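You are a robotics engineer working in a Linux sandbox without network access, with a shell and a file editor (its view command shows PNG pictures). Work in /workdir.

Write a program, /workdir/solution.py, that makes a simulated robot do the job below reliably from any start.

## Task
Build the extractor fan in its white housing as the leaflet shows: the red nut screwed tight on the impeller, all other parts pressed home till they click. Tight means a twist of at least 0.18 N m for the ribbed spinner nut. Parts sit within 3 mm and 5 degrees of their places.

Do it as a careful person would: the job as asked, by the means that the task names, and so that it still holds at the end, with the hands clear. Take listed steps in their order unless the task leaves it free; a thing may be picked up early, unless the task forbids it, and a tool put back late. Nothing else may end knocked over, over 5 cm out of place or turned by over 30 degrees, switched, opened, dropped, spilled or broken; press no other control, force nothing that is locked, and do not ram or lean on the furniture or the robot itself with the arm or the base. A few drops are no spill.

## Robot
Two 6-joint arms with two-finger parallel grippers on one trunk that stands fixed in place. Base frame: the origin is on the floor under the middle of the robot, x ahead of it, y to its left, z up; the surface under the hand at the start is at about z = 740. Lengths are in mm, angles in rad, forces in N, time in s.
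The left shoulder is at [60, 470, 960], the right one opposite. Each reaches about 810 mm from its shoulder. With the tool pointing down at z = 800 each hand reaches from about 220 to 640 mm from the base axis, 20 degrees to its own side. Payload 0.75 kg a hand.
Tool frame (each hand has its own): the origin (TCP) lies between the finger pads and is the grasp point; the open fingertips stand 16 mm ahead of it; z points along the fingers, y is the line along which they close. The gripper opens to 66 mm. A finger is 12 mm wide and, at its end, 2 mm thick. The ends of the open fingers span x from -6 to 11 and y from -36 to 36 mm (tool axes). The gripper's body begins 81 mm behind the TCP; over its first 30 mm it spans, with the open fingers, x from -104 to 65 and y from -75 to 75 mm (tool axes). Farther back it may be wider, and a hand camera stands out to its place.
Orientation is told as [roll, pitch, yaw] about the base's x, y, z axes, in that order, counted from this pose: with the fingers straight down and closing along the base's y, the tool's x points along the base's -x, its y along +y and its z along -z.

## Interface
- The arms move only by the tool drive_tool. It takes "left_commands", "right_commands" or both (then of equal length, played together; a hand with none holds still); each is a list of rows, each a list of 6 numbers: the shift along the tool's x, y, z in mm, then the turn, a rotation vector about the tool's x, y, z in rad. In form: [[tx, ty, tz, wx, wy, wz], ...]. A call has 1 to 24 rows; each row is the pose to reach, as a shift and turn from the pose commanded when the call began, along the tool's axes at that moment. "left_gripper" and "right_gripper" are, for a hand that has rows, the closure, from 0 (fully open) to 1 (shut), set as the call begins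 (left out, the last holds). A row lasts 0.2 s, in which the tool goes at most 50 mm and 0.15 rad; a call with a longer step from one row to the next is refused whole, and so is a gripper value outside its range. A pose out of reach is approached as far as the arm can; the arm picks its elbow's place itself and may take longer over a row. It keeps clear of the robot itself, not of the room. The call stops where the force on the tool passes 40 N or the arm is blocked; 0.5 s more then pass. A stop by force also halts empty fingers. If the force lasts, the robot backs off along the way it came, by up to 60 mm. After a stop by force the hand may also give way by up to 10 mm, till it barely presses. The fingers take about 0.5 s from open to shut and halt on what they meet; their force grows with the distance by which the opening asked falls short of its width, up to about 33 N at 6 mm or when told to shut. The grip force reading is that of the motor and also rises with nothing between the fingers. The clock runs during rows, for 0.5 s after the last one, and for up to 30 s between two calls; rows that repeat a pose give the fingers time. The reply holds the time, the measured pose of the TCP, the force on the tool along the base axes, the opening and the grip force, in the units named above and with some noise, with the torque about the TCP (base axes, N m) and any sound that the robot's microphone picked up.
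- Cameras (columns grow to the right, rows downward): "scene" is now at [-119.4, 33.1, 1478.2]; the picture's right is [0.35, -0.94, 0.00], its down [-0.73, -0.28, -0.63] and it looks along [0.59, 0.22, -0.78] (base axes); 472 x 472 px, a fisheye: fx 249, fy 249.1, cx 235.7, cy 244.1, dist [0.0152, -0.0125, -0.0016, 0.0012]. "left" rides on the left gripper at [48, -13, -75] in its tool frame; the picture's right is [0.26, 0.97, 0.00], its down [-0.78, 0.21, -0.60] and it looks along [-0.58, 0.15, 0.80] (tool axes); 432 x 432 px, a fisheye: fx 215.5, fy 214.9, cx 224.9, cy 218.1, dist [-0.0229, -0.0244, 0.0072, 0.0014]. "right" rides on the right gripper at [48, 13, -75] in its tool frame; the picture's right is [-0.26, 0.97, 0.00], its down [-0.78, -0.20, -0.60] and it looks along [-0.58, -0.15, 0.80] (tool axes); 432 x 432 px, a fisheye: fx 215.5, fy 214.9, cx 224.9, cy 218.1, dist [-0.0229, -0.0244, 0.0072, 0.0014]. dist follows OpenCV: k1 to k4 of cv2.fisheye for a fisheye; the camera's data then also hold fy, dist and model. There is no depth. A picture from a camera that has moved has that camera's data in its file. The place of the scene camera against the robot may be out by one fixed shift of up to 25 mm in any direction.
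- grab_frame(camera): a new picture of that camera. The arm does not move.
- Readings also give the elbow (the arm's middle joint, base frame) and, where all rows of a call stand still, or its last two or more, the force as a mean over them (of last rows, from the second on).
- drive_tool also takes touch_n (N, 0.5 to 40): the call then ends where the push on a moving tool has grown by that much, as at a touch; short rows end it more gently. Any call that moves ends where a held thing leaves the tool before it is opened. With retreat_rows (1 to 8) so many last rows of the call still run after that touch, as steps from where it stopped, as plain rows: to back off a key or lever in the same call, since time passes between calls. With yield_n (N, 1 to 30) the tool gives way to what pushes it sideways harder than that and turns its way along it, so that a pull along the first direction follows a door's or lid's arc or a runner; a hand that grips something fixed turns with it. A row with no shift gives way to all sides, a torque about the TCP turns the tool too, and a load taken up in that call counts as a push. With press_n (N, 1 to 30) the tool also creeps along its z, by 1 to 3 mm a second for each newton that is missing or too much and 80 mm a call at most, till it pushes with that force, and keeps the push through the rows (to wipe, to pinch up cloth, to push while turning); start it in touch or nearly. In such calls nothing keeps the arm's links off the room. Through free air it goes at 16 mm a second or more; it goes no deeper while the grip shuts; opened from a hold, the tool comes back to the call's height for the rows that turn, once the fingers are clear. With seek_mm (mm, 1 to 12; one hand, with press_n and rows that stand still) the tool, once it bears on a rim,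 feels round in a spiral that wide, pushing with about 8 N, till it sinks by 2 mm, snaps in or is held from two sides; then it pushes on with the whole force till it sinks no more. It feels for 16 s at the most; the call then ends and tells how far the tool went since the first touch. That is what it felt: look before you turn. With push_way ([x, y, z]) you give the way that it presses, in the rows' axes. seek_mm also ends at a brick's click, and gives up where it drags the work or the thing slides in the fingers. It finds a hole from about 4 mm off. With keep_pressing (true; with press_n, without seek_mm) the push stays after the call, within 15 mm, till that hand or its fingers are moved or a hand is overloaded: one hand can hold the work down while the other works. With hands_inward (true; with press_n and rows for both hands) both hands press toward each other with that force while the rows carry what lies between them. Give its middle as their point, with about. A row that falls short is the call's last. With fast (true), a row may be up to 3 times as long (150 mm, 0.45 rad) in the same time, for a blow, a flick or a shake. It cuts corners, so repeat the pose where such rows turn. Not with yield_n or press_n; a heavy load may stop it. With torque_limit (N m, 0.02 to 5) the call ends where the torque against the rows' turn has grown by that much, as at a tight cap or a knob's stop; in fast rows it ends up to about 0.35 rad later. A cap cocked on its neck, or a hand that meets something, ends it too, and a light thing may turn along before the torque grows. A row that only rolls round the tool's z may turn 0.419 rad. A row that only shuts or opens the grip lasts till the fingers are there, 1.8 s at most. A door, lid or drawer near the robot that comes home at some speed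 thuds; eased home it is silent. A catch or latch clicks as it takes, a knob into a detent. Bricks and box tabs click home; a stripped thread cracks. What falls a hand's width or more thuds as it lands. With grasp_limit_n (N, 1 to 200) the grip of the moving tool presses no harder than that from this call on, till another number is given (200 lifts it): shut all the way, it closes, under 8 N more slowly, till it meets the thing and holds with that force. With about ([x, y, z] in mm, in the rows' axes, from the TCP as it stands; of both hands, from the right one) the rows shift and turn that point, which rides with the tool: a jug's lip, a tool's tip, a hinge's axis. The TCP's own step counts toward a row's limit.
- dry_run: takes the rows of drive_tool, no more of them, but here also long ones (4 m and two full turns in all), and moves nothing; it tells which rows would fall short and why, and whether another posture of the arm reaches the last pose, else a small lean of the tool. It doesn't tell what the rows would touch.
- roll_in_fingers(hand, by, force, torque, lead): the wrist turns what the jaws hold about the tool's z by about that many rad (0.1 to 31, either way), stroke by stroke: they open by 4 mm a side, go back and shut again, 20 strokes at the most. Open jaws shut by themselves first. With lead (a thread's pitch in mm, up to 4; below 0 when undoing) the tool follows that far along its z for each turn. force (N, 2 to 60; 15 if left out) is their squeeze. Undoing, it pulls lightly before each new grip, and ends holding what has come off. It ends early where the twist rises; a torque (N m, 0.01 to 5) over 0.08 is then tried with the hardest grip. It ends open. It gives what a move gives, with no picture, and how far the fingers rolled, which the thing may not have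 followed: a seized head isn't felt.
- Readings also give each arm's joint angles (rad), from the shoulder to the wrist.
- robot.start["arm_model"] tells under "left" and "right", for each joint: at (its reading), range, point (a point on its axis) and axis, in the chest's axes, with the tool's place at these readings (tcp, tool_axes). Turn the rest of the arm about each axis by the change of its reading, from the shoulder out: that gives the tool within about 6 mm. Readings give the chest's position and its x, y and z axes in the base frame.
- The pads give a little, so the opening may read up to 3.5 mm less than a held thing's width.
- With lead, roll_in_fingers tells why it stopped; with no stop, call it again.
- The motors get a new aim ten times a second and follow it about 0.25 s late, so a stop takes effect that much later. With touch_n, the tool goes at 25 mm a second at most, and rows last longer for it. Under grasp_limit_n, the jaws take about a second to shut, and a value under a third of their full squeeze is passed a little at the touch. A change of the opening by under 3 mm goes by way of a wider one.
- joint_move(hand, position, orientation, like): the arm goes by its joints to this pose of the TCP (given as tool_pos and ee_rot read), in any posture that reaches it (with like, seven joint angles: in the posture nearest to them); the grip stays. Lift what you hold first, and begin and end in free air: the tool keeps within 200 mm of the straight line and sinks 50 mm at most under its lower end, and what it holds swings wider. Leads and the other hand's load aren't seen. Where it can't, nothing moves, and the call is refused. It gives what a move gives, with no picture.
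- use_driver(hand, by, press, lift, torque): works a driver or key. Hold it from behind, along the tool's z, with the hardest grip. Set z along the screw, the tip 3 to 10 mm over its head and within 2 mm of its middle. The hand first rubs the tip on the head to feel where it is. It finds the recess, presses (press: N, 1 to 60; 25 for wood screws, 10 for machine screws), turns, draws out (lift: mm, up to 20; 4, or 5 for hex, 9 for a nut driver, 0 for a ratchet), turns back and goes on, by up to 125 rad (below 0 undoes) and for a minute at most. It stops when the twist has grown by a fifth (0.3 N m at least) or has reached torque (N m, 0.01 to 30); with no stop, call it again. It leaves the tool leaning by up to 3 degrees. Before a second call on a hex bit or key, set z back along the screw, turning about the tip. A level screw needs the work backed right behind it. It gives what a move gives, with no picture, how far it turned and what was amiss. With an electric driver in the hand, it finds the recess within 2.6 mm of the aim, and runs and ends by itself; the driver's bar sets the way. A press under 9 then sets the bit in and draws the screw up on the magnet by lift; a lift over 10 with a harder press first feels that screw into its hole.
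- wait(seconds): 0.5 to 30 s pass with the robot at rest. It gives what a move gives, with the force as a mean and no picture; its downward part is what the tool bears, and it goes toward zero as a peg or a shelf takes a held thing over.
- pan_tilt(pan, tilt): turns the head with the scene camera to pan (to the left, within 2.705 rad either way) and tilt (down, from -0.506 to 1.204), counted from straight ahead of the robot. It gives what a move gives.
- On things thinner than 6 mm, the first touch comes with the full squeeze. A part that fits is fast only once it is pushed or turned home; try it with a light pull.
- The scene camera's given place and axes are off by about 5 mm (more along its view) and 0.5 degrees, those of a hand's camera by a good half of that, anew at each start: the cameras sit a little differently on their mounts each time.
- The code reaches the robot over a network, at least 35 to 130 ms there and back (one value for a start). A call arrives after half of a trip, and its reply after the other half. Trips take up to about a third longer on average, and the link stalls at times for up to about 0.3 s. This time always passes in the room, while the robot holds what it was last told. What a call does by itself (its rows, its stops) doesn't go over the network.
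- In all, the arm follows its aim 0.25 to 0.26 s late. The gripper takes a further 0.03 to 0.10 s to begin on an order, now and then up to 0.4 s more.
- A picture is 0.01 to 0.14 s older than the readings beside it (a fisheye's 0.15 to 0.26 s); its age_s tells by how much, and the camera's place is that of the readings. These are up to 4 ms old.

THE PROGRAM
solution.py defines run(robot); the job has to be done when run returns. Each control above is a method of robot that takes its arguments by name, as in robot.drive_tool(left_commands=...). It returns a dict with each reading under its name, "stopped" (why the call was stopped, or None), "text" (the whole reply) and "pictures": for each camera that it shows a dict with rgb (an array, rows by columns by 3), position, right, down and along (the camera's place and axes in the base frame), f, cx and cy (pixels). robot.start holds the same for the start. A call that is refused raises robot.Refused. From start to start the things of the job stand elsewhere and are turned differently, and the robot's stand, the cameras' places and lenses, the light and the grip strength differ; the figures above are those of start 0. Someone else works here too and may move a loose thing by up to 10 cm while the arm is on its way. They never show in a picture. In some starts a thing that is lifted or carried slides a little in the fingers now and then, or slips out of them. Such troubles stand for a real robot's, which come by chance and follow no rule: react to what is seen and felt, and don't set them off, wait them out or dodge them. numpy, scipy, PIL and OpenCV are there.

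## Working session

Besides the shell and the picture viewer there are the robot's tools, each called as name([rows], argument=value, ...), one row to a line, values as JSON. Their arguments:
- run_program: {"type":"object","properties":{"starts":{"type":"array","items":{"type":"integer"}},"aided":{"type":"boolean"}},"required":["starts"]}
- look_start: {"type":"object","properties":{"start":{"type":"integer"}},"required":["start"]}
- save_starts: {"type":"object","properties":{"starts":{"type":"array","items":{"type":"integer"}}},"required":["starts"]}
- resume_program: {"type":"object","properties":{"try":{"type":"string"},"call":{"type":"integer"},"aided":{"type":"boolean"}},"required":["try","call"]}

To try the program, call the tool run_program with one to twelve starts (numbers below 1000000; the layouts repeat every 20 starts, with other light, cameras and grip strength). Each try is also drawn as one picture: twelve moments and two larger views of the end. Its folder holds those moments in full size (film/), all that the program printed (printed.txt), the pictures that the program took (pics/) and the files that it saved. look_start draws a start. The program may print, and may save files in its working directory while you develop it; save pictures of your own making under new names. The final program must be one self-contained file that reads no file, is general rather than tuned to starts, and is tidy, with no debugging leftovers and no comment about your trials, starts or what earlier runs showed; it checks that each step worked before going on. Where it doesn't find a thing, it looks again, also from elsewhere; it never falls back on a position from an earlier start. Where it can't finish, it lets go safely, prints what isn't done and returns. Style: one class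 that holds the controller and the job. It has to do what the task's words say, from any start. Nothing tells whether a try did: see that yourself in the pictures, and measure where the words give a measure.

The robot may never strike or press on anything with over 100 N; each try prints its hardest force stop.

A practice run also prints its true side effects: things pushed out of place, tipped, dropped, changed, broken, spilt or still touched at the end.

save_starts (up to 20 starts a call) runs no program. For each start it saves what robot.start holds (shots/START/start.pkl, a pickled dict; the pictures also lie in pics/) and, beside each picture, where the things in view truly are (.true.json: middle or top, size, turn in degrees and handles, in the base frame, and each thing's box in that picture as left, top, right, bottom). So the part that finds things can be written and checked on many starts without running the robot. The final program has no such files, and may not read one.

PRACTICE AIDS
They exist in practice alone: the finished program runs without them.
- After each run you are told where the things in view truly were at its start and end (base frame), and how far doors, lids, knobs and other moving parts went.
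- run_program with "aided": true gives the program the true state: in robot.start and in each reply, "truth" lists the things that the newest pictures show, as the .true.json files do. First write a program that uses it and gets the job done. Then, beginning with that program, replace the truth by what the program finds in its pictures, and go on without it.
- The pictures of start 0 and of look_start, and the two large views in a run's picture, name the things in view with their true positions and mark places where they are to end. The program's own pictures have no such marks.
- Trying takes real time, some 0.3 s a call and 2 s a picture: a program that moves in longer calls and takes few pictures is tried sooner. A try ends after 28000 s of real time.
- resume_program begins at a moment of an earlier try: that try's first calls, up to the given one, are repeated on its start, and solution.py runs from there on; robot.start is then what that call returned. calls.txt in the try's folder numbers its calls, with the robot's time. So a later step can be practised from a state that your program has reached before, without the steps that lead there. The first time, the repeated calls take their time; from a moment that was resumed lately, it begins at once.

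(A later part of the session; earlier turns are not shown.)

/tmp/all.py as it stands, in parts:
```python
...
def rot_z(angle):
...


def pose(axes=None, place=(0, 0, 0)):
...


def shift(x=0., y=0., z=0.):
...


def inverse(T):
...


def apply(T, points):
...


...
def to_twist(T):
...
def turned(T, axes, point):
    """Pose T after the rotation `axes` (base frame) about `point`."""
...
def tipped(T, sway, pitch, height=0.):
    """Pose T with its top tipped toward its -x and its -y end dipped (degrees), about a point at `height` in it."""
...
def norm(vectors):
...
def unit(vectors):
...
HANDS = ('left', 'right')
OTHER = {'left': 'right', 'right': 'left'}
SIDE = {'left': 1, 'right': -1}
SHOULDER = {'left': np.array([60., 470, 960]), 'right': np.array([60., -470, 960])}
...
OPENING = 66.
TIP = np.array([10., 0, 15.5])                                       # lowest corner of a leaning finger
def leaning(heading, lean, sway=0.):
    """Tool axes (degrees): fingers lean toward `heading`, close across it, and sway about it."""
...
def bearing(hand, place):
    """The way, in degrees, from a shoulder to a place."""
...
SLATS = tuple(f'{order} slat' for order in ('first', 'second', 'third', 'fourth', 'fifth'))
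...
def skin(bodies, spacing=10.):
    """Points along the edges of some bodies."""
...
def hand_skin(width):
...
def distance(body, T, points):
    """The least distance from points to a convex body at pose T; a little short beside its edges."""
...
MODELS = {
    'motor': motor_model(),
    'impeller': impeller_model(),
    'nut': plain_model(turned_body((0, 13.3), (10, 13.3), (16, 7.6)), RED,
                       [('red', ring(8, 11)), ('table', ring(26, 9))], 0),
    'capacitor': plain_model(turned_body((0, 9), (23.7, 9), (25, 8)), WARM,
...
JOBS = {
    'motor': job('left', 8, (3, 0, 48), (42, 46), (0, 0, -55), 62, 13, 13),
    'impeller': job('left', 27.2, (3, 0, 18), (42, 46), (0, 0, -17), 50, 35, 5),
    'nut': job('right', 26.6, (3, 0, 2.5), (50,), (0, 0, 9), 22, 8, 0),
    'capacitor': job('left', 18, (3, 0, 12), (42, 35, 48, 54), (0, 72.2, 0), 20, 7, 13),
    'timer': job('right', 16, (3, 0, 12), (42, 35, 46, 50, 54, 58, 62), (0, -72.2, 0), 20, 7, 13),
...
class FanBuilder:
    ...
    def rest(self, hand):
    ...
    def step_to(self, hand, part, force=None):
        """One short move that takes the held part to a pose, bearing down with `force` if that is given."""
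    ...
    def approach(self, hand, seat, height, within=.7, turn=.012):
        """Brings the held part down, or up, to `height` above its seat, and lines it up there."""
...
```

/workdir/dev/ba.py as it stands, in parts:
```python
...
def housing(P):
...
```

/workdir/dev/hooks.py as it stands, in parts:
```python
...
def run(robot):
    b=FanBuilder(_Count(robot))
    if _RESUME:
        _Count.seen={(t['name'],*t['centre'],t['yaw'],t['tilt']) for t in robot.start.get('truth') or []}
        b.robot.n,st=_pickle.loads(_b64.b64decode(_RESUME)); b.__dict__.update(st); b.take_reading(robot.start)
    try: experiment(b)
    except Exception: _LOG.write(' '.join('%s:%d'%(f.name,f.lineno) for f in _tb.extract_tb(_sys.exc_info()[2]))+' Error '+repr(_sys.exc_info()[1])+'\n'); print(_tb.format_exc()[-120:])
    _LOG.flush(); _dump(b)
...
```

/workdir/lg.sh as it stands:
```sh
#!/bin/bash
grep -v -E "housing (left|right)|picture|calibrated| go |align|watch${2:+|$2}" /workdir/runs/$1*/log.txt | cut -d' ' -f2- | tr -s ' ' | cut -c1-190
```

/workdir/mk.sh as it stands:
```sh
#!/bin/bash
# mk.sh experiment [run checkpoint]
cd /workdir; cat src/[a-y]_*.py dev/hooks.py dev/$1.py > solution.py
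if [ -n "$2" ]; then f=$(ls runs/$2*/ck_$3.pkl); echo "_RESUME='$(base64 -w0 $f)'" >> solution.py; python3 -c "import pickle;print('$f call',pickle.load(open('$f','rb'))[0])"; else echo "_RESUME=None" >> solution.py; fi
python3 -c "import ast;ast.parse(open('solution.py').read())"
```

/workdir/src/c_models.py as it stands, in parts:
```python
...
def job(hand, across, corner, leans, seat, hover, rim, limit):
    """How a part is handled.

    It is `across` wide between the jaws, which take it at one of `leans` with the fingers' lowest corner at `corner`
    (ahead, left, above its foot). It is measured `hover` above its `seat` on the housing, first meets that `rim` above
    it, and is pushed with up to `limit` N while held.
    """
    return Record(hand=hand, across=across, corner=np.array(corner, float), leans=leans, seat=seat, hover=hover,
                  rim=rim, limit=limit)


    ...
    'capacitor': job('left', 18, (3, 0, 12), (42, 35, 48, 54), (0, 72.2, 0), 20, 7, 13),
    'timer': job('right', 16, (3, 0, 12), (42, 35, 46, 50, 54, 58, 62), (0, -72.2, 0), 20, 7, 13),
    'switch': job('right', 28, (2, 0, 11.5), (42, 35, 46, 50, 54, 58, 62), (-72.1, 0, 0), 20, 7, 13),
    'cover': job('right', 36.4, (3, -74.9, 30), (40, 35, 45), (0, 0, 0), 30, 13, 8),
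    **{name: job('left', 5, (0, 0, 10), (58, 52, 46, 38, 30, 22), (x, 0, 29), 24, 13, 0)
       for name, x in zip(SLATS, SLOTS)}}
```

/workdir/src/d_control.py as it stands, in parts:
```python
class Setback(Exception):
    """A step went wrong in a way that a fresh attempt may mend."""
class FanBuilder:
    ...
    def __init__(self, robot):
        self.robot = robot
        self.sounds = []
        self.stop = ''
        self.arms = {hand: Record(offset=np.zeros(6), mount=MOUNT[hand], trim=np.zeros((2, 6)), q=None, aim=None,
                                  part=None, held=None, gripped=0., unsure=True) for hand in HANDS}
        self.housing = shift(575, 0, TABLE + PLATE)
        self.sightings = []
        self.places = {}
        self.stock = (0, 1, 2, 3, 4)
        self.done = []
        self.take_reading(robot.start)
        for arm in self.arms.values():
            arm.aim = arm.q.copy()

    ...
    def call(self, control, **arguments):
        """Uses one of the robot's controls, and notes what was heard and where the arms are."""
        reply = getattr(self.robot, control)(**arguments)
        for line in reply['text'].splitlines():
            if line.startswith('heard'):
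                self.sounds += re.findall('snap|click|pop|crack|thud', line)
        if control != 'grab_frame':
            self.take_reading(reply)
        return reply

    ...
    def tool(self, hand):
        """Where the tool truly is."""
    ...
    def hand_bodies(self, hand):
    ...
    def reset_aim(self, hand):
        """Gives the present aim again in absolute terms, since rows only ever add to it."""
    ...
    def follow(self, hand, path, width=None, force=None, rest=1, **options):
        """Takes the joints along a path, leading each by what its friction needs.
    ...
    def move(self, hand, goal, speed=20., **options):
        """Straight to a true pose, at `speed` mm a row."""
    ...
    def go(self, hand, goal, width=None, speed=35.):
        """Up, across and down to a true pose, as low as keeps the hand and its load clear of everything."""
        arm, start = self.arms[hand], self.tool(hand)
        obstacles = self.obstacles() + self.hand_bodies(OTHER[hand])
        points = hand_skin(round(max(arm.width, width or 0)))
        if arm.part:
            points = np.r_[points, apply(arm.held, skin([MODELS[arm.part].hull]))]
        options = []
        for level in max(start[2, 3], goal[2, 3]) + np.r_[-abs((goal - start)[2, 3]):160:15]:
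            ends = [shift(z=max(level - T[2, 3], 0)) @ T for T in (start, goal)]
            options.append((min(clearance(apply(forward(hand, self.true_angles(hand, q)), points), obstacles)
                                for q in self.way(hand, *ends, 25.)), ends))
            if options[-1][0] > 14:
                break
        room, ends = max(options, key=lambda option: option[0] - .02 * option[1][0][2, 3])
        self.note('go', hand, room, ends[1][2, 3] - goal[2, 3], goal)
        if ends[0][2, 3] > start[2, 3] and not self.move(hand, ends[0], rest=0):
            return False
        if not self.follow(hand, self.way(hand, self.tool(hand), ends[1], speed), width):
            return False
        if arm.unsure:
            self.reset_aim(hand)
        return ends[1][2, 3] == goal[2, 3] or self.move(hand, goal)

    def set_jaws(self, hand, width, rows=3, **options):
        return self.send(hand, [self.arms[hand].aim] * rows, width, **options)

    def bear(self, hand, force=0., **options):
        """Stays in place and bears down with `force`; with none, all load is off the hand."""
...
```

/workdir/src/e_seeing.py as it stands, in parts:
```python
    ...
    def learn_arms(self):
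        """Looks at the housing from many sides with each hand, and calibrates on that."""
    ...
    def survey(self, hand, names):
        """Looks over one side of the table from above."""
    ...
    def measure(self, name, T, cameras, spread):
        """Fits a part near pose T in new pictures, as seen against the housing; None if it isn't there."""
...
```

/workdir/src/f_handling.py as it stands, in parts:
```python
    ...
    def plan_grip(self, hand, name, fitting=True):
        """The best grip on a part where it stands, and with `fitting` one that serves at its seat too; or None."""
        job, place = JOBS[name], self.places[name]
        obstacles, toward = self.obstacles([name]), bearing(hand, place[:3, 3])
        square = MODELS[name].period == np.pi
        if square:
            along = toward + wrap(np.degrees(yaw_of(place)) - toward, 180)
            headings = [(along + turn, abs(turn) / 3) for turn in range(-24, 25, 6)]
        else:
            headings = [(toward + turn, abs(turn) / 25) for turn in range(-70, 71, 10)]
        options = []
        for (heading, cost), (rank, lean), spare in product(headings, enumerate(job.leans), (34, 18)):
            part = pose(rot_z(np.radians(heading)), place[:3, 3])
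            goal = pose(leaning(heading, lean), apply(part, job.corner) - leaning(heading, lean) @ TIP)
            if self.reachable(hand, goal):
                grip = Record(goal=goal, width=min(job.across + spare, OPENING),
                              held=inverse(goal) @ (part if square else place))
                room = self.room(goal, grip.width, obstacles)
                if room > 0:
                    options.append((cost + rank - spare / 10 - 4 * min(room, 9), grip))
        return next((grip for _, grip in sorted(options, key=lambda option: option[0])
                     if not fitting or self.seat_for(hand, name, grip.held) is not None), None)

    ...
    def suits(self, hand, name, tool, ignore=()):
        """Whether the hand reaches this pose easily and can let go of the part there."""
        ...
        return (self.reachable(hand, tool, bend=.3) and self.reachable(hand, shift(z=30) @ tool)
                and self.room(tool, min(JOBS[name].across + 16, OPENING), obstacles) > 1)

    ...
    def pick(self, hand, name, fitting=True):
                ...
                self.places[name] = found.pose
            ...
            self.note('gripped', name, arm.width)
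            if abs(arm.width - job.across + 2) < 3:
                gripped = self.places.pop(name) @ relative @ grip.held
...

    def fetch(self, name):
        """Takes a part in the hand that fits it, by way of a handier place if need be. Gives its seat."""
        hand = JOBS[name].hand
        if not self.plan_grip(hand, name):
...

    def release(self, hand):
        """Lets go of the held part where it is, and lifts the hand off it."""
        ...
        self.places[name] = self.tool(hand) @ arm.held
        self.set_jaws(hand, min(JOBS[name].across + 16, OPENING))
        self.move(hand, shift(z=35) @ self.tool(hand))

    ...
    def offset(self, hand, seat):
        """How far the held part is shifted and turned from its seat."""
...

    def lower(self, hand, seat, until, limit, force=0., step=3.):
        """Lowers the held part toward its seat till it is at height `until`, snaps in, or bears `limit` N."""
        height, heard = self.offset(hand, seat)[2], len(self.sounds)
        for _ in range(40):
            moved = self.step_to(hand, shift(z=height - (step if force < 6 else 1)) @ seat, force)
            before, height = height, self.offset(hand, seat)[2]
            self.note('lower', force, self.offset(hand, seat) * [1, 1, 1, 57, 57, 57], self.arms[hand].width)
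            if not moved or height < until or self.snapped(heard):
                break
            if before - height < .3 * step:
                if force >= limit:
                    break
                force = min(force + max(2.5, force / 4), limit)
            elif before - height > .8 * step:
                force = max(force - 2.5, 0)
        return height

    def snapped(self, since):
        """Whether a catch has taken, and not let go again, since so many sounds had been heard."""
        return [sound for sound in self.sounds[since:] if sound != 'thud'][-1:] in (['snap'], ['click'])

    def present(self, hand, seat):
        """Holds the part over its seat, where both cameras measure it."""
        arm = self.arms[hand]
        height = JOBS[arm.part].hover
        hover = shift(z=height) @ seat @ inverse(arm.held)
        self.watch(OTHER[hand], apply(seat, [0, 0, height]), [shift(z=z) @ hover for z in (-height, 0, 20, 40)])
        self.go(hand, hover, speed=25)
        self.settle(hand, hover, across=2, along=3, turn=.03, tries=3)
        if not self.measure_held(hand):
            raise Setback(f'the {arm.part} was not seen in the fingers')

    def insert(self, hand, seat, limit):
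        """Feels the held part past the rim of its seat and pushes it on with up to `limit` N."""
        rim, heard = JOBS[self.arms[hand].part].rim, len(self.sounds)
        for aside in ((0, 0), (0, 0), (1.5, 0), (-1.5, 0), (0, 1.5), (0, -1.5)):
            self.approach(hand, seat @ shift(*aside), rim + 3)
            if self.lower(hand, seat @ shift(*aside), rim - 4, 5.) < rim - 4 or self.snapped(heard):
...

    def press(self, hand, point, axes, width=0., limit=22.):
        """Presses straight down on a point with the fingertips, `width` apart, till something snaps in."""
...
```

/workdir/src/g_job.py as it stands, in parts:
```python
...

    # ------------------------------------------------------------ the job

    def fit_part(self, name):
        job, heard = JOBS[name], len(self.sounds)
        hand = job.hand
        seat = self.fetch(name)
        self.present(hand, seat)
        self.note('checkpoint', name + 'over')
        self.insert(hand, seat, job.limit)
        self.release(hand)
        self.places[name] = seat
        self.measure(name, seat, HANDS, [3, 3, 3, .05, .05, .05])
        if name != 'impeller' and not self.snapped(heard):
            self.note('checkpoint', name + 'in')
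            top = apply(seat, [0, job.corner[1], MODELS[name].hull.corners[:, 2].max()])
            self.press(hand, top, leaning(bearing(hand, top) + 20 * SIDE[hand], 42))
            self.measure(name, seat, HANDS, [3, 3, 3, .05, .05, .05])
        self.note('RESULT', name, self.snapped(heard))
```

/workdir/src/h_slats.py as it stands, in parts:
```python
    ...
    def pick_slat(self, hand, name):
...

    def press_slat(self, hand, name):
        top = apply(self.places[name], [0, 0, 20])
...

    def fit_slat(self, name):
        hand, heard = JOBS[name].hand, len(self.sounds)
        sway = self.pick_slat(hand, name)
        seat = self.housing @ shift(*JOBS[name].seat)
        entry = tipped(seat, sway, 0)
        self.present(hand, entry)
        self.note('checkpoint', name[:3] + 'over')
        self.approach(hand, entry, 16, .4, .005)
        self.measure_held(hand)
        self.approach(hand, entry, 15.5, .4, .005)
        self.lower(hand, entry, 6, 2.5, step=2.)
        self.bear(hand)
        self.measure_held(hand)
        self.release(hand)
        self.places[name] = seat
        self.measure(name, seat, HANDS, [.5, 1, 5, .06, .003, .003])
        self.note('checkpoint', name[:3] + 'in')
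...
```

View /workdir/v/a.png

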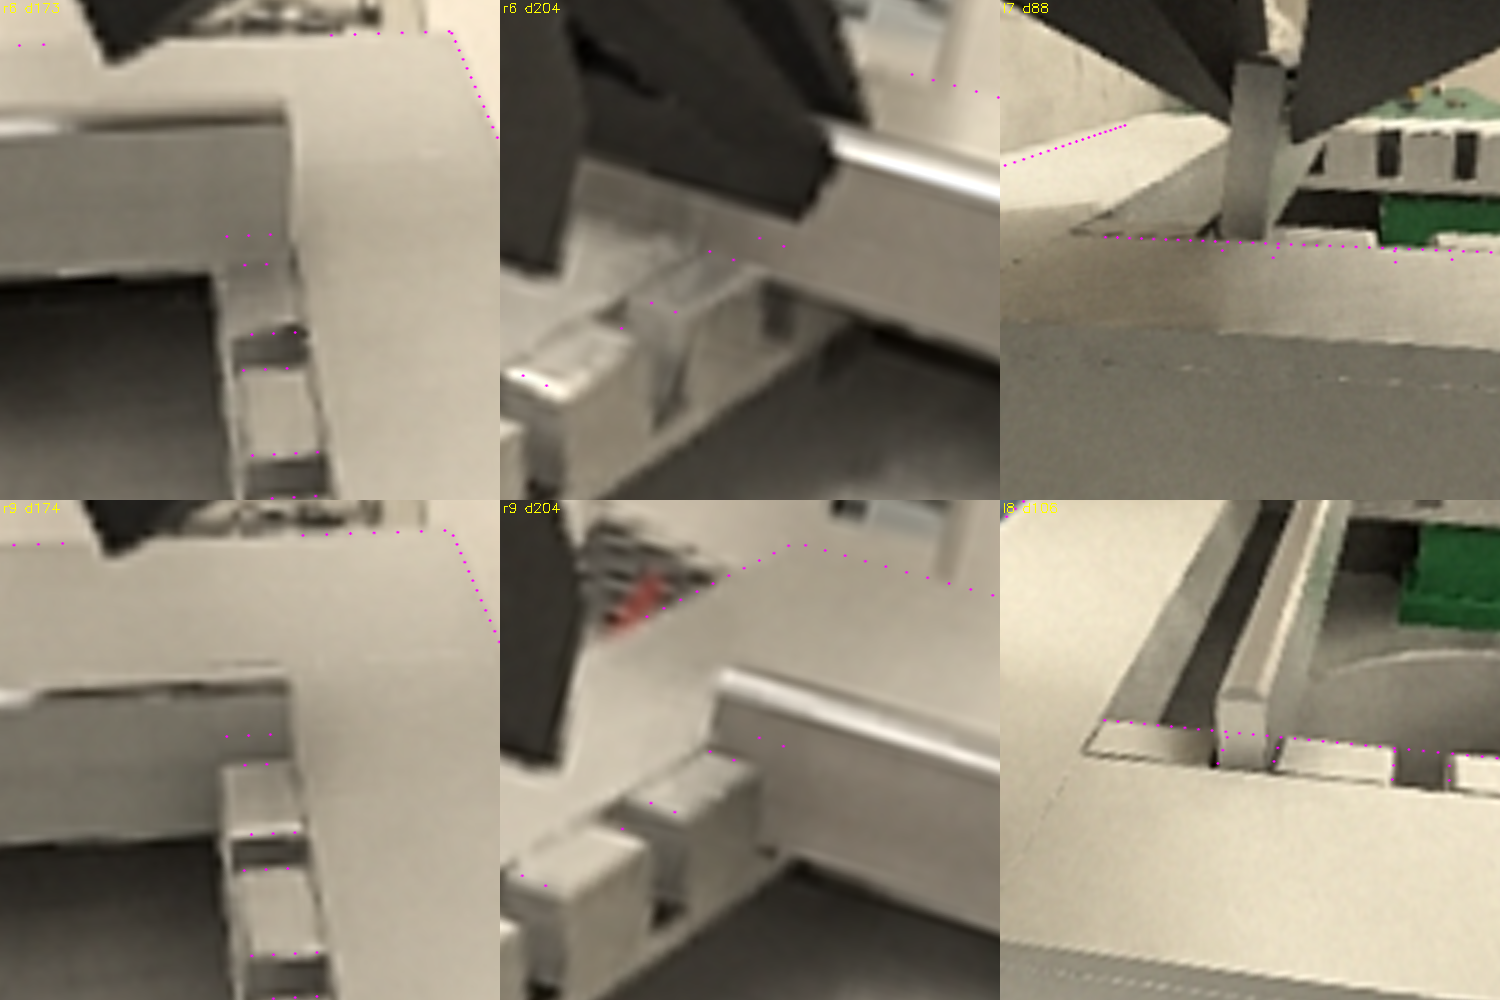

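```bash
cd /workdir && python3 - <<'E'
p='src/d_control.py'; s=open(p).read()
s=s.replace('''        arm, start = self.arms[hand], self.tool(hand)
        obstacles = self.obstacles() + self.hand_bodies(OTHER[hand])
        points = hand_skin(round(max(arm.width, width or 0)))
        if arm.part:
            points = np.r_[points, apply(arm.held, skin([MODELS[arm.part].hull]))]
''','''        arm, start = self.arms[hand], self.tool(hand)
        points = hand_skin(round(max(arm.width, width or 0)))
        if arm.part:
            points = np.r_[points, apply(arm.held, skin([MODELS[arm.part].hull]))]
        if not self.arms[OTHER[hand]].part and any(distance(body, T, apply(shift(z=z) @ goal, points)) < 16
                                                   for body, T in self.hand_bodies(OTHER[hand]) for z in (-20, 0, 20)):
            self.rest(OTHER[hand])
        obstacles = self.obstacles() + self.hand_bodies(OTHER[hand])
''')
open(p,'w').write(s)
E
cat > dev/e12.py <<'E'
def tr(b):
    return ['%d %d %d y%d t%d'%(*t['centre'],t['yaw'],t['tilt']) for t in b.reply.get('truth') or [] if 'grille' in t['name'] and t['centre'][2]>800]
def experiment(b):
    name=SLATS[0]; hand='left'; arm=b.arms[hand]
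    seat=b.housing@shift(*JOBS[name].seat)
    entry=tipped(seat,6,0)
    radial=unit((seat[:3,3]-SHOULDER[hand])*[1,1,0]); R=norm((seat[:3,3]-SHOULDER[hand])[:2]); tang=np.cross([0,0,1],radial)
    def rep(tag):
        T=b.tool(hand)@arm.held; o=to_twist(inverse(entry)@T)
        e=[apply(inverse(seat)@T,[0,y,0]) for y in (60,-60)]; d=T[:3,3]-seat[:3,3]
        b.note(tag,'r%.1f t%.1f'%(d@radial,d@tang),e[0]-[0,60,0],e[1]+[0,60,0],'roll %.1f'%np.degrees(o[4]),tr(b),'F%.0f'%norm(np.array(b.reply['left_force'])))
        return d@tang,d[2]
    for r in (0,0,1.2,-1.2):
        base=shift(*(r*radial))@entry
        at=lambda t: turned(base,rot_z(t/R),SHOULDER[hand])
        b.approach(hand,at(2.5),15.5,.7,.006); t,h=rep('start')
        for k in range(3):
            b.step_to(hand,shift(z=h-2)@at(2.5),0. if k<2 else 2.5); t,h=rep('down')
        for aim in np.arange(0,-28,-3):
            if h<9 or t<-3: break
            b.step_to(hand,shift(z=h-2)@at(aim),2.5); t,h=rep('sweep%d'%aim)
        b.bear(hand); rep('bear')
        b.move(hand,shift(z=19-h)@b.tool(hand),speed=5); rep('up')
E
./mk.sh e12 032_start0 firover
```

```text
runs/032_start0/ck_firover.pkl call 357
```

resume_program(try="032_start0", call=357, aided=true)

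```text
start 0: the program ran to its end; ended at 495 s after 55 calls; force stops 0; side effects: wf slat is still touched; picture: runs/033_start0/film.png
truly, at the start (base frame, mm): fan impeller middle [629.0, 205.0, 753.0], turned -88.0 degrees; fan motor middle [433.0, 157.0, 776.0], turned -91.0 degrees; ribbed spinner nut middle [580.0, -434.0, 748.0], turned -77.0 degrees; capacitor middle [575.0, -363.0, 752.0], turned -86.0 degrees; timer module middle [680.0, -317.0, 752.0], turned -70.0 degrees; switch module middle [716.0, -268.0, 752.0], turned -90.0 degrees; fan cover middle [512.0, -214.0, 761.0], turned -115.0 degrees; grille slat middle [502.0, 326.0, 760.0], turned -85.0 degrees; grille slat middle [530.0, 329.0, 760.0], turned -85.0 degrees; grille slat middle [558.0, 331.0, 760.0], turned -85.0 degrees; grille slat middle [586.0, 333.0, 760.0], turned -85.0 degrees; grille slat middle [614.0, 336.0, 760.0], turned -85.0 degrees
truly, at the end (base frame, mm): fan impeller middle [629.0, 205.0, 753.0], turned -88.0 degrees; fan motor middle [433.0, 157.0, 776.0], turned -91.0 degrees; ribbed spinner nut middle [580.0, -434.0, 748.0], turned -77.0 degrees; capacitor middle [580.0, 73.0, 819.0], turned -50.0 degrees; timer module middle [580.0, -72.0, 819.0], turned -90.0 degrees; fan cover middle [580.0, 0.0, 827.0], turned -90.0 degrees; grille slat middle [614.0, -1.0, 872.0], turned -91.0 degrees; grille slat middle [530.0, 329.0, 760.0], turned -85.0 degrees; grille slat middle [558.0, 331.0, 760.0], turned -85.0 degrees; grille slat middle [586.0, 333.0, 760.0], turned -85.0 degrees; grille slat middle [614.0, 335.0, 760.0], turned -85.0 degrees; leaflet middle [835.0, 65.0, 873.0], turned -82.0 degrees; slat stand middle [558.0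, 331.0, 748.0], turned -85.0 degrees
```

```bash
cd /workdir && cat runs/033_start0/log.txt | cut -d' ' -f2- | tr -s ' '| cut -c1-160 | grep -v -E " go |watch|near"
```

```text
c359 settled left 1 [ 0.52 0.68 0.39 -0.01 -0.11 0.01]
c359 start r0.0 t1.6 [ 0.9 1.23 15.12] [ 1.3 1.23 15.1 ] roll 0.1 ['617 2 860 y-90 t6'] F21
c360 down r0.4 t2.4 [ 1.55 1.58 12.75] [ 2.23 1.59 12.77] roll -0.1 ['618 2 858 y-90 t6'] F9
c361 down r1.8 t2.3 [ 2.57 0.59 12.95] [ 3.17 0.6 13.57] roll -0.2 ['618 2 858 y-90 t6'] F12
c362 down r-0.5 t1.2 [ 0.27 1.18 13.11] [ 0.53 1.19 13.53] roll -0.0 ['616 2 858 y-90 t6'] F18
c363 sweep0 r-0.3 t-0.2 [-0.3 0.03 11.59] [-0.5 0.03 11.96] roll 0.3 ['616 1 857 y-90 t6'] F14
c364 sweep-3 r-0.2 t-0.4 [-0.36 -0.16 11.88] [-0.36 -0.16 12.13] roll 0.2 ['616 1 857 y-90 t6'] F2
c365 sweep-6 r0.7 t-0.5 [ 0.26 -0.83 11.21] [ 0.27 -0.83 10.96] roll 0.0 ['616 0 857 y-90 t6'] F15
c366 sweep-9 r0.8 t-0.8 [ 0.2 -1.17 11.15] [-0.07 -1.17 10.26] roll 0.0 ['617 0 856 y-90 t6'] F10
c367 sweep-12 r1.0 t-1.0 [ 0.24 -1.4 11.11] [ 0.06 -1.4 10.66] roll -0.3 ['617 0 856 y-90 t6'] F26
c368 sweep-15 r0.6 t-1.1 [-0.17 -1.22 11.35] [-0.39 -1.22 10.04] roll -0.4 ['616 0 856 y-90 t7'] F9
c369 sweep-18 r1.2 t-0.8 [ 0.41 -1.38 9.49] [ 0.31 -1.38 9.72] roll -0.5 ['616 0 855 y-90 t7'] F15
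c370 sweep-21 r0.9 t-0.5 [ 0.43 -0.98 6.61] [ 0.38 -0.98 6.73] roll -0.4 ['617 0 853 y-90 t7'] F17
c371 bear r0.7 t0.6 [0.86 0.01 5.21] [1.1 0.02 6.03] roll -0.6 ['617 1 851 y-90 t7'] F23
 c372 !! heard: pop
c372 up r0.2 t0.5 [ 0.43 0.23 18.9 ] [ 0.43 0.23 19.63] roll -0.6 ['617 1 865 y-90 t7'] F6
c376 settled left 3 [ 0.58 -0.3 -0.06 -0.24 -0.05 -0.09]
c376 start r-0.6 t2.4 [ 0.73 2.21 15.81] [ 1.34 2.21 15.31] roll 0.0 ['617 3 862 y-90 t6'] F20
c377 down r0.2 t1.3 [ 1.03 0.91 15.48] [ 0.95 0.92 15.99] roll -0.1 ['617 2 862 y-90 t6'] F4
 c378 !! heard: snap
c378 down r-0.5 t1.4 [ 0.38 1.4 12.86] [ 0.77 1.4 12.85] roll 0.3 ['617 2 859 y-90 t6'] F16
c379 down r-0.4 t1.3 [ 0.78 1.27 12.94] [ 0.31 1.27 13.43] roll -0.4 ['617 2 859 y-90 t7'] F4
c380 sweep0 r0.1 t0.1 [ 0.21 0.01 10.65] [ 0.07 0.01 10.65] roll 0.2 ['616 1 856 y-90 t6'] F12
c381 sweep-3 r-0.0 t0.1 [0.12 0.08 9.23] [-0.07 0.08 9.57] roll -0.2 ['616 1 855 y-90 t7'] F28
c382 sweep-6 r1.0 t0.5 [ 0.87 -0.29 4.82] [ 1.35 -0.29 4.21] roll 0.2 ['617 0 851 y-90 t6'] F20
c383 bear r1.0 t0.3 [ 0.95 -0.39 5.72] [ 0.94 -0.39 5.14] roll -0.0 ['617 0 851 y-90 t6'] F0
c384 up r2.4 t0.5 [ 2.15 -1.12 22.52] [ 2.16 -1.12 21.94] roll -0.3 ['618 0 868 y-90 t7'] F8
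c389 settled left 4 [ 0.3 0.4 0.31 0.1 -0.05 0.04]
c389 start r1.2 t2.0 [ 2.07 0.72 15.09] [ 2.4 0.72 15.3 ] roll 0.1 ['618 2 861 y-90 t6'] F26
c390 down r1.1 t2.9 [ 2.51 1.5 13.12] [ 2.85 1.5 13.34] roll 0.0 ['619 2 859 y-90 t6'] F20
c391 down r2.0 t2.1 [ 2.68 0.28 12.51] [ 3.1 0.28 12.77] roll -0.3 ['619 1 859 y-90 t6'] F6
c392 down r0.3 t0.9 [0.66 0.5 7.96] [0.97 0.5 8.04] roll 0.6 ['617 1 855 y-90 t6'] F8
c393 bear r1.2 t0.8 [ 1.19 -0.15 10.54] [ 1.67 -0.15 10.88] roll 0.2 ['617 1 857 y-90 t6'] F17
c394 up r1.8 t0.9 [ 1.74 -0.46 25.1 ] [ 2.2 -0.46 25.6 ] roll 0.0 ['618 1 872 y-90 t6'] F6
c403 settled left 7 [-0.02 -0.36 0.65 -0.11 -0.1 0.11]
c403 start r-1.4 t2.8 [ 0.63 3.04 14.97] [ 0.81 3.04 14.74] roll 0.1 ['617 4 861 y-90 t6'] F25
c404 down r-1.8 t2.9 [ 0.48 3.39 13.51] [ 0.6 3.39 13.33] roll -0.1 ['616 4 860 y-90 t6'] F26
c405 down r-1.4 t3.0 [ 0.53 3.13 12.9 ] [ 1.24 3.14 13.84] roll 0.0 ['617 4 860 y-90 t6'] F12
c406 down r-1.5 t2.7 [ 0.59 3.07 13.11] [ 0.67 3.07 13.15] roll 0.1 ['617 4 860 y-90 t6'] F22
c407 sweep0 r-1.7 t2.4 [ 0.05 2.97 13.17] [ 0.51 2.97 13.31] roll -0.4 ['616 4 860 y-90 t6'] F22
c408 sweep-3 r-2.1 t-1.5 [-2.5 0.26 13.12] [-2.66 0.26 12.95] roll 0.0 ['613 1 860 y-91 t6'] F12
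c409 sweep-6 r-1.7 t-1.7 [-2.29 -0.23 13.01] [-2.49 -0.23 12.83] roll -0.0 ['613 0 860 y-91 t6'] F13
c410 sweep-9 r-1.0 t-3.1 [-2.29 -1.73 13.15] [-3.31 -1.73 13.53] roll -0.4 ['613 -1 860 y-91 t6'] F11
c411 bear r-0.7 t-3.3 [-2.32 -2.04 13.42] [-3.08 -2.03 14.67] roll -0.4 ['613 -1 860 y-91 t7'] F5
c412 up r0.1 t-2.9 [-1.24 -2.26 24.77] [-2.38 -2.24 26.45] roll -1.1 ['614 -1 872 y-91 t7'] F17
```

```bash
cd /workdir && ./lg.sh 029_start8 'settled|lower' | tail -22 | cut -c1-150; sed -i 's/for turn in range(-24, 25, 6)\]/for turn in range(-24, 25, 3)\n                        if abs(turn) < 7 or not fitting]/' src/f_handling.py; cd dev; python3 t11.py | cut -c1-140
```

```text
 truth capacitor 580 72 820 y-3 t2
c145 measure capacitor 0.25 20 [ 0.36 0.08 -2.25 0.48 0.84 -0. ] T[ 0.2 72.5 -2.3 0.2 1. 36.8]
c145 RESULT capacitor True
c146 checkpoint capacitor
c149 spot timer 1.00 0.74 45 T[ 594.5 -434.2 740.3 0. -0. -19.3]
c152 near timer 0.65 91 0.53 T[ 593.6 -433.8 741.7 0. -0. -19. ]
c155 near timer 0.62 139 0.55 T[ 593.3 -433.7 741.9 0. -0. -19.1]
c158 gripped timer 15.10
 truth timer 583 -69 844 y-90 t1
 truth timer 584 -69 844 y-90 t1
c169 measure timer 0.59 44 [ 1.7 0.15 2.22 0.66 -0.21 0.91] T[ 4. -68.7 27. 1.3 -0.3 0.9]
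c170 checkpoint timerover
 c194 !! heard: snap
 truth timer 580 -72 820 y-91 t0
c201 measure timer 0.40 47 [-1.11 3.24 1.59 7.38 -0.62 0.39] T[ -1.1 -69. 1.6 7.4 -0.6 0.4]
c201 RESULT timer True
c202 checkpoint timer
c205 spot switch 0.88 0.81 55 T[ 781.6 -363.4 739.7 -0. 0. -32.5]
c208 near switch 0.51 73 0.72 T[ 781.9 -363.6 739.7 -0. 0. -32.4]
c211 near switch 0.54 121 0.55 T[ 783.2 -364. 738.4 -0. 0. -34.4]
c214 gripped switch 30.00
experiment:1369 fit_part:1301 fetch:1120 pick:1107 Error Setback('the switch could not be picked up')
 0 m l42 h-20 w42 r53|i l42 h-20 w61 r23|n l50 h-20 w60 r 8|* l42 h+70 w52 r10|t l35 h +0 w50 r10|s l35 h +0 w62 r14|c l40 h +0 w66 r35 0.4
 1 m l42 h-20 w42 r41|i l42 h-10 w61 r23|n l50 h+30 w60 r 8|* l42 h+20 w52 r17|t l42 h -0 w50 r10|s l42 h -0 w62 r17|c l40 h +0 w66 r35 0.4
 2 m l42 h-20 w42 r49|i l42 h-10 w61 r23|n l50 h+20 w60 r 8|                 |t l42 h +0 w50 r12|s l35 h +0 w62 r17|c l35 h +0 w66 r35 0.2
 3 m l42 h-20 w42 r53|i l42 h-20 w61 r23|n l50 h-50 w60 r 8|* l42 h-20 w52 r17|t l42 h +6 w50 r17|s l42 h +0 w62 r17|c l40 h +0 w66 r35 0.3
 4 m l42 h-20 w42 r53|i l42 h-20 w61 r23|n l50 h-50 w60 r 8|* l42 h-20 w52 r17|t l35 h -3 w50 r17|* l35 h+21 w62 r 8|* l40 h-15 w66 r35 0.5
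 5 m l42 h+40 w42 r10|i l42 h-20 w61 r23|n l50 h-50 w60 r 8|                 |t l42 h -0 w50 r17|                 |c l40 h -6 w66 r35 0.2
 6 m l42 h-20 w42 r46|i l42 h-20 w61 r23|n l50 h-30 w60 r 8|* l42 h+20 w52 r11|t l35 h -3 w50 r 2|s l42 h +0 w62 r13|c l40 h -3 w66 r35 0.4
 7 m l42 h-20 w42 r10|i l42 h-20 w61 r23|n l50 h-40 w60 r 8|* l42 h-20 w52 r10|t l35 h -0 w50 r 2|s l35 h +0 w62 r 8|c l40 h -6 w66 r35 0.4
 8 m l42 h-20 w42 r45|i l42 h-20 w61 r23|n l50 h-30 w60 r 8|* l42 h-20 w52 r17|t l42 h +0 w50 r17|* l46 h+24 w62 r12|* l35 h +9 w66 r35 0.5
 9 m l42 h-20 w42 r17|i l42 h-20 w61 r23|n l50 h-30 w60 r 8|* l42 h-20 w52 r17|t l42 h +0 w50 r 9|s l42 h +0 w62 r13|c l35 h -0 w66 r35 0.4
10 m l42 h-20 w42 r41|i l42 h-20 w61 r23|n l50 h+20 w60 r 8|* l42 h-20 w52 r14|* l50 h+24 w34 r 5|s l35 h +3 w62 r 8|c l40 h +0 w66 r35 0.5
11 m l42 h-20 w42 r53|i l42 h-20 w61 r23|n l50 h+40 w60 r 8|* l42 h+40 w52 r11|* l42 h+18 w50 r16|s l35 h -0 w62 r 8|c l40 h -0 w66 r35 0.4
12 m l42 h-20 w42 r53|i l42 h-20 w61 r23|n l50 h-30 w60 r 8|* l42 h-20 w52 r17|t l35 h +0 w50 r 9|s l35 h -0 w62 r17|c l40 h -3 w66 r35 0.4
13 m l42 h-20 w42 r34|i l42 h-20 w61 r23|n l50 h-40 w60 r 8|* l42 h+20 w52 r15|t l42 h -0 w50 r17|s l35 h -0 w62 r 8|c l40 h -3 w66 r35 0.4
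14 m l42 h-20 w42 r53|i l42 h +0 w61 r23|n l50 h-30 w60 r 8|* l42 h-20 w52 r17|t l42 h +0 w50 r16|s l42 h +0 w62 r11|c l40 h +0 w66 r35 0.4
15 m l42 h-20 w42 r53|i l42 h-20 w61 r23|n l50 h+40 w60 r 6|* l42 h-20 w52 r13|t l42 h +6 w50 r17|s l35 h +6 w62 r17|c l40 h +0 w66 r35 0.3
16 m l42 h-20 w42 r48|i l42 h-20 w61 r23|n l50 h-40 w60 r 8|* l42 h+30 w52 r 9|t l46 h +0 w50 r17|s l35 h -6 w62 r 5|* l40 h-12 w66 r35 0.4
17 m l42 h-20 w42 r38|i l42 h-10 w61 r23|n l50 h-50 w60 r 8|* l42 h-20 w52 r17|t l42 h +0 w50 r11|s l58 h +0 w62 r14|c l40 h -6 w66 r35 0.3
18 m l42 h-20 w42 r42|i l42 h-20 w61 r23|n l50 h+20 w60 r 8|* l42 h-20 w52 r11|t l42 h +0 w50 r11|s l46 h -0 w62 r17|c l40 h -3 w66 r35 0.4
19 m l42 h-20 w42 r52|i l42 h-20 w61 r23|n l50 h+50 w60 r 8|* l42 h-20 w52 r17|t l42 h -0 w50 r11|s l42 h -0 w62 r17|c l40 h +6 w66 r35 0.4
```

```bash
cd /workdir && sed -i "s/(42, 35, 46, 50, 54, 58, 62)/(42, 35, 46, 30, 50, 25, 54, 58, 62)/; s/(3, -74.9, 30), (40, 35, 45)/(3, -74.9, 30), (40, 35, 45, 30, 25, 50, 55)/" src/c_models.py; cd dev; python3 t11.py | cut -c1-2,74-140
```

```text
 02 r10|t l35 h +0 w50 r10|s l35 h +0 w62 r14|c l40 h +0 w66 r35 0.5
 12 r17|t l42 h -0 w50 r10|s l42 h -0 w62 r17|c l40 h +0 w66 r35 0.5
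 2    |t l42 h +0 w50 r12|s l35 h +0 w62 r17|c l35 h +0 w66 r35 0.3
 32 r17|t l42 h +6 w50 r17|s l42 h +0 w62 r17|c l40 h +0 w66 r35 0.4
 42 r17|t l35 h -3 w50 r17|* l35 h+21 w62 r 8|c l30 h +0 w66 r35 0.5
 5    |t l42 h -0 w50 r17|                 |c l40 h -6 w66 r35 0.2
 62 r11|t l25 h -6 w50 r 9|s l42 h +0 w62 r13|c l40 h -3 w66 r35 0.4
 72 r10|t l25 h -0 w50 r 9|s l35 h +0 w62 r 8|c l40 h -6 w66 r35 0.4
 82 r17|t l42 h +0 w50 r17|* l46 h+24 w62 r12|c l30 h -0 w66 r35 0.4
 92 r17|t l42 h +0 w50 r 9|s l42 h +0 w62 r13|c l35 h -0 w66 r35 0.5
102 r14|t l30 h +6 w34 r 0|s l35 h +3 w62 r 8|c l40 h +0 w66 r35 0.4
112 r11|* l42 h+18 w50 r16|s l30 h -0 w62 r16|c l40 h -0 w66 r35 0.5
122 r17|t l35 h +0 w50 r 9|s l35 h -0 w62 r17|c l40 h -3 w66 r35 0.4
132 r15|t l42 h -0 w50 r17|s l30 h -0 w62 r16|c l40 h -3 w66 r35 0.4
142 r17|t l42 h +0 w50 r16|s l42 h +0 w62 r11|c l40 h +0 w66 r35 0.5
152 r13|t l42 h +6 w50 r17|s l30 h -0 w62 r17|c l40 h +0 w66 r35 0.4
162 r 9|t l46 h +0 w50 r17|s l30 h -6 w62 r 8|c l30 h -0 w66 r35 0.4
172 r17|t l42 h +0 w50 r11|s l50 h +6 w62 r17|c l40 h -6 w66 r35 0.4
182 r11|t l42 h +0 w50 r11|s l46 h -0 w62 r17|c l40 h -3 w66 r35 0.4
192 r17|t l42 h -0 w50 r11|s l42 h -0 w62 r17|c l40 h +6 w66 r35 0.4
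```

```bash
cd /workdir && grep -h -E "heard|RESULT|checkpoint" runs/028_start0/log.txt | cut -c1-100 | tr '\n' ';'; echo; grep -h heard runs/*/log.txt | sed 's/.*heard/heard/' | cut -c1-60 | sort | uniq -c; ./lg.sh 028 'settled' | grep -E "impeller" | tail -8
```

```text
118.8 c80 checkpoint survey;151.2 c105 checkpoint motorover;   c116 !! heard: snap;168.6 c123 RESULT motor True;170.0 c124 checkpoint motor;197.3 c148 checkpoint impellerover;226.2 c178 RESULT impeller False;227.5 c179 checkpoint impeller;284.1 c224 checkpoint nuton;630.8 c430 checkpoint nutdown;   c443 !! heard: pop;   c445 !! heard: snap;   c463 !! heard: pop;   c464 !! heard: snap;   c496 !! heard: pop;   c497 !! heard: snap | stopped in row 6 (right hand): the torque grew by the amount asked; the com;
     16 heard: pop
      1 heard: pop | stopped in row 3 (right hand): the torque grew 
      1 heard: pop | stopped in row 6 (right hand): the force on the
     23 heard: snap
      1 heard: snap | stopped in row 6 (right hand): the torque grew
c179 checkpoint impeller
 truth impeller 580 1 801 y-87 t0; motor 580 0 786 y-76 t0; nut 580 0 823 y104 t0
 truth impeller 580 1 801 y-89 t0; nut 580 0 822 y74 t0
 truth impeller 580 1 801 y-95 t0; nut 580 0 822 y44 t0
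 truth impeller 580 1 801 y-97 t0; motor 580 0 786 y-78 t0; nut 580 0 822 y16 t0
 truth impeller 580 1 801 y-121 t0; nut 580 0 822 y-16 t0
 truth impeller 581 1 801 y-129 t0; motor 580 0 786 y-80 t0; nut 580 0 822 y-47 t0
 truth impeller 581 1 801 y-142 t0; motor 580 0 786 y-93 t0; nut 580 0 822 y-65 t0
```

```bash
cd /workdir && python3 - <<'E'
import re
def sub(p,old,new,cnt=1):
    s=open(p).read(); assert old in s,(p,old); open(p,'w').write(s.replace(old,new) if cnt==0 else s.replace(old,new,cnt))
def cut(p,a,b,new):
    s=open(p).read(); i=s.index(a); j=s.index(b,i) if b else len(s); open(p,'w').write(s[:i]+new+s[j:])
D='src/d_control.py'; F='src/f_handling.py'; G='src/g_job.py'; H='src/h_slats.py'; E='src/e_seeing.py'
sub(D,"        self.sounds = []\n","        self.catches = 0\n")
sub(D,"""                self.sounds += re.findall('snap|click|pop|crack|thud', line)
""","""                self.catches += len(re.findall('snap|click', line)) - line.count('pop')
""")
sub(D,"notes what was heard and where the arms are","notes where the arms are and how many catches were heard to take")
cut(D,"        if ends[0][2, 3] > start[2, 3] and","    def set_jaws",'''        free = ends[0][2, 3] == start[2, 3] or self.move(hand, ends[0], rest=0)
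        free = free and self.follow(hand, self.way(hand, self.tool(hand), ends[1], speed), width)
        if free and arm.unsure:
            self.reset_aim(hand)
        if not (free and (ends[1][2, 3] == goal[2, 3] or self.move(hand, goal))):
            raise Setback(f'the {hand} arm was stopped on its way')

''')
sub(F,"abs(turn) / 3) for turn","abs(turn)) for turn")
sub(F,"if abs(arm.width - job.across + 2) < 3:","if -5 < arm.width - job.across < (1 if fitting else 14):")
sub(F,"        self.set_jaws(hand, min(JOBS[name].across + 16, OPENING))\n","        self.set_jaws(hand, min(arm.gripped + JOBS[name].play, OPENING))\n")
sub(F,"min(JOBS[name].across + 16, OPENING), obstacles)","min(JOBS[name].across + JOBS[name].play, OPENING), obstacles)")
sub('src/c_models.py',"rim=rim, limit=limit)","rim=rim, limit=limit, play=16 if across > 6 else 10)")
sub('src/c_models.py',"(x, 0, 29), 24, 13, 0)","(x, 0, 29), 26, 13, 4)")
cut(F,"    def lower(","    def present",'''    def lower(self, hand, seat, until, limit, force=0., step=3.):
        """Lowers the held part toward its seat till it is at height `until`, snaps in, or bears `limit` N."""
        height, catches = self.offset(hand, seat)[2], self.catches
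        for _ in range(40):
            if height < until or self.catches > catches:
                break
            moved = self.step_to(hand, shift(z=height - (step if force < 6 else 1)) @ seat, force)
            before, height = height, self.offset(hand, seat)[2]
            self.note('lower', force, self.offset(hand, seat) * [1, 1, 1, 57, 57, 57], self.arms[hand].width)
            if not moved:
                break
            if before - height < .3 * step:
                if force >= limit:
                    break
                force = min(force + max(2.5, force / 4), limit)
            elif before - height > .8 * step:
                force = max(force - 2.5, 0)
        return height

    def swung(self, hand, T, way):
        """Pose T after the arm's waist has swung it so many mm to the left."""
        return turned(T, rot_z(way / norm((T[:3, 3] - SHOULDER[hand])[:2])), SHOULDER[hand])

    def sweep(self, hand, seat, start, until):
        """Draws the held part, bearing lightly, from `start` mm beside its seat across it, till it sinks or has passed.

        Only the waist turns for this: it is the softest joint, so the part stays where its seat catches it.
        """
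        catches, aside = self.catches, self.swung(hand, seat, np.sign(start))[:3, 3] - seat[:3, 3]
        for way in np.sign(start) * np.arange(0, -22, -3):
            place = (self.tool(hand) @ self.arms[hand].held - seat)[:3, 3]
            self.note('sweep', way, place)
            if place[2] < until or place @ aside < -3 or self.catches > catches:
                break
            self.step_to(hand, shift(z=place[2] - 2) @ self.swung(hand, seat, way), 2.5)

''')
cut(F,"    def insert(","    def press",'''    def insert(self, hand, seat):
        """Feels the held part past the rim of its seat and pushes it on: a slat part of the way, others right home."""
        name, catches = self.arms[hand].part, self.catches
        job, outward = JOBS[name], unit((seat[:3, 3] - SHOULDER[hand]) * [1, 1, 0])
        entered = job.rim - 5
        tries = ((0, 0), (0, 2), (1.3, 2), (-1.3, 2), (0, -2), (2.4, 2), (-2.4, 2))
        for out, aside in tries[name in SLATS:]:
            aim = shift(*out * outward) @ seat
            self.approach(hand, self.swung(hand, aim, aside), job.rim + 3)
            self.lower(hand, self.swung(hand, aim, aside), entered, 2.5, step=2.5)
            if aside and self.catches == catches:
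                self.sweep(hand, aim, aside, entered)
            if self.catches == catches:
                self.lower(hand, aim, entered, min(job.limit, 8), 2.5)
            if self.catches == catches and name not in SLATS and self.offset(hand, seat)[2] < job.rim - 1:
                self.lower(hand, aim, -6, job.limit, 2.5)
            if self.catches > catches or self.offset(hand, seat)[2] < entered + 1:
                return
        raise Setback(f'the {name} did not go into its seat')

''')
cut(F,"    def press(",None,'''    def press(self, hand, point, axes, limit=22.):
        """Presses straight down on a point with the shut fingers till something snaps in."""
        arm = self.arms[hand]
        goal, seat = pose(axes, point - axes @ TIP), pose(None, point)
        self.go(hand, shift(z=22) @ goal, 0)
        arm.held = inverse(goal) @ seat
        self.approach(hand, seat, 5, within=1.)
        self.lower(hand, seat, -6, limit)
        self.bear(hand)
        self.move(hand, shift(z=25) @ self.tool(hand))
''')
sub(G,"hand, heard = JOBS[name].hand, len(self.sounds)","hand = JOBS[name].hand")
cut(G,"\n    # ------------------------------------------------------------ the job",None,'')
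cut(H,"    def press_slat",None,'''    def fit_slat(self, name):
        hand, catches = JOBS[name].hand, self.catches
        sway = self.pick_slat(hand, name)
        seat = self.housing @ shift(*JOBS[name].seat)
        self.present(hand, tipped(seat, sway, 0))
        self.insert(hand, tipped(seat, sway, 0))
        self.release(hand)
        self.places[name] = seat
        self.measure(name, seat, HANDS, [.5, 1, 5, .06, .003, .003])
        self.note('checkpoint', name[:3] + 'in')
        if self.catches == catches:
            top = apply(seat, [0, 0, 20])
            axes = leaning(bearing(OTHER[hand], top), 55)
            self.press(OTHER[hand], top + 4 * unit(axes[:, 2] * [1, 1, 0]) - [0, 0, 1], axes)
        self.note('RESULT', name, self.catches - catches)
''')
open('src/i_build.py','w').write('''
    # ------------------------------------------------------------ the job

    def fit_part(self, name):
        job, catches = JOBS[name], self.catches
        hand = job.hand
        seat = self.fetch(name)
        self.present(hand, seat)
        self.insert(hand, seat)
        self.release(hand)
        self.places[name] = seat
        if name == 'impeller':
            self.measure(name, seat, HANDS, [3, 3, 3, .05, .05, .05])
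        elif self.catches == catches:
            self.note('checkpoint', name + 'in')
            top = apply(seat, [0, job.corner[1], MODELS[name].hull.corners[:, 2].max()])
            self.press(hand, top, leaning(bearing(hand, top) + 20 * SIDE[hand], 42))
        self.note('RESULT', name, self.catches - catches)
''')
E
cat > dev/e13.py <<'E'
SKIP=('motor','impeller','nut')
def experiment(b):
    if not _RESUME:
        b.learn_arms()
        b.survey('right',('cover','nut','capacitor','timer','switch')); b.rest('right')
        b.survey('left',('motor','impeller','stand'))
        b.note('checkpoint','survey')
    for name in JOBS:
        if name in b.done or name in SKIP: continue
        (b.fit_nut if name=='nut' else b.fit_slat if name in SLATS else b.fit_part)(name)
        b.done.append(name); b.note('checkpoint',name.split()[0])
E
cat >> dev/hooks.py <<'E'
E
sed -i 's/b.__dict__.update(st);/st.pop("sounds",0); b.__dict__.update(st);/' dev/hooks.py
./mk.sh e13 029_start0 cover
```

```text
runs/029_start0/ck_cover.pkl call 332
```

resume_program(try="029_start0", call=332, aided=true)

```text
start 0: the program ran to its end; ended at 716 s after 261 calls; force stops 0; side effects: none; picture: runs/034_start0/film.png
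truly, at the start (base frame, mm): fan impeller middle [629.0, 205.0, 753.0], turned -88.0 degrees; fan motor middle [433.0, 157.0, 776.0], turned -91.0 degrees; ribbed spinner nut middle [580.0, -434.0, 748.0], turned -77.0 degrees; capacitor middle [575.0, -363.0, 752.0], turned -86.0 degrees; timer module middle [680.0, -317.0, 752.0], turned -70.0 degrees; switch module middle [716.0, -268.0, 752.0], turned -90.0 degrees; fan cover middle [512.0, -214.0, 761.0], turned -115.0 degrees; grille slat middle [502.0, 326.0, 760.0], turned -85.0 degrees; grille slat middle [530.0, 329.0, 760.0], turned -85.0 degrees; grille slat middle [558.0, 331.0, 760.0], turned -85.0 degrees; grille slat middle [586.0, 333.0, 760.0], turned -85.0 degrees; grille slat middle [614.0, 336.0, 760.0], turned -85.0 degrees
truly, at the end (base frame, mm): fan impeller middle [629.0, 205.0, 753.0], turned -88.0 degrees; fan motor middle [433.0, 157.0, 776.0], turned -91.0 degrees; ribbed spinner nut middle [580.0, -434.0, 748.0], turned -77.0 degrees; timer module middle [580.0, -72.0, 819.0], turned -90.0 degrees; fan cover middle [580.0, 0.0, 827.0], turned -90.0 degrees; grille slat middle [618.0, 0.0, 846.0], turned -90.0 degrees; grille slat middle [599.0, 0.0, 846.0], turned -90.0 degrees; grille slat middle [575.0, 4.0, 801.0], turned -96.0 degrees; grille slat middle [555.0, 16.0, 792.0], turned -109.0 degrees; grille slat middle [539.0, 18.0, 839.0], turned -92.0 degrees; slat stand middle [556.0, 331.0, 748.0], turned -86.0 degrees; leaflet middle [835.0, 65.0, 873.0], turned -82.0 degrees
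```

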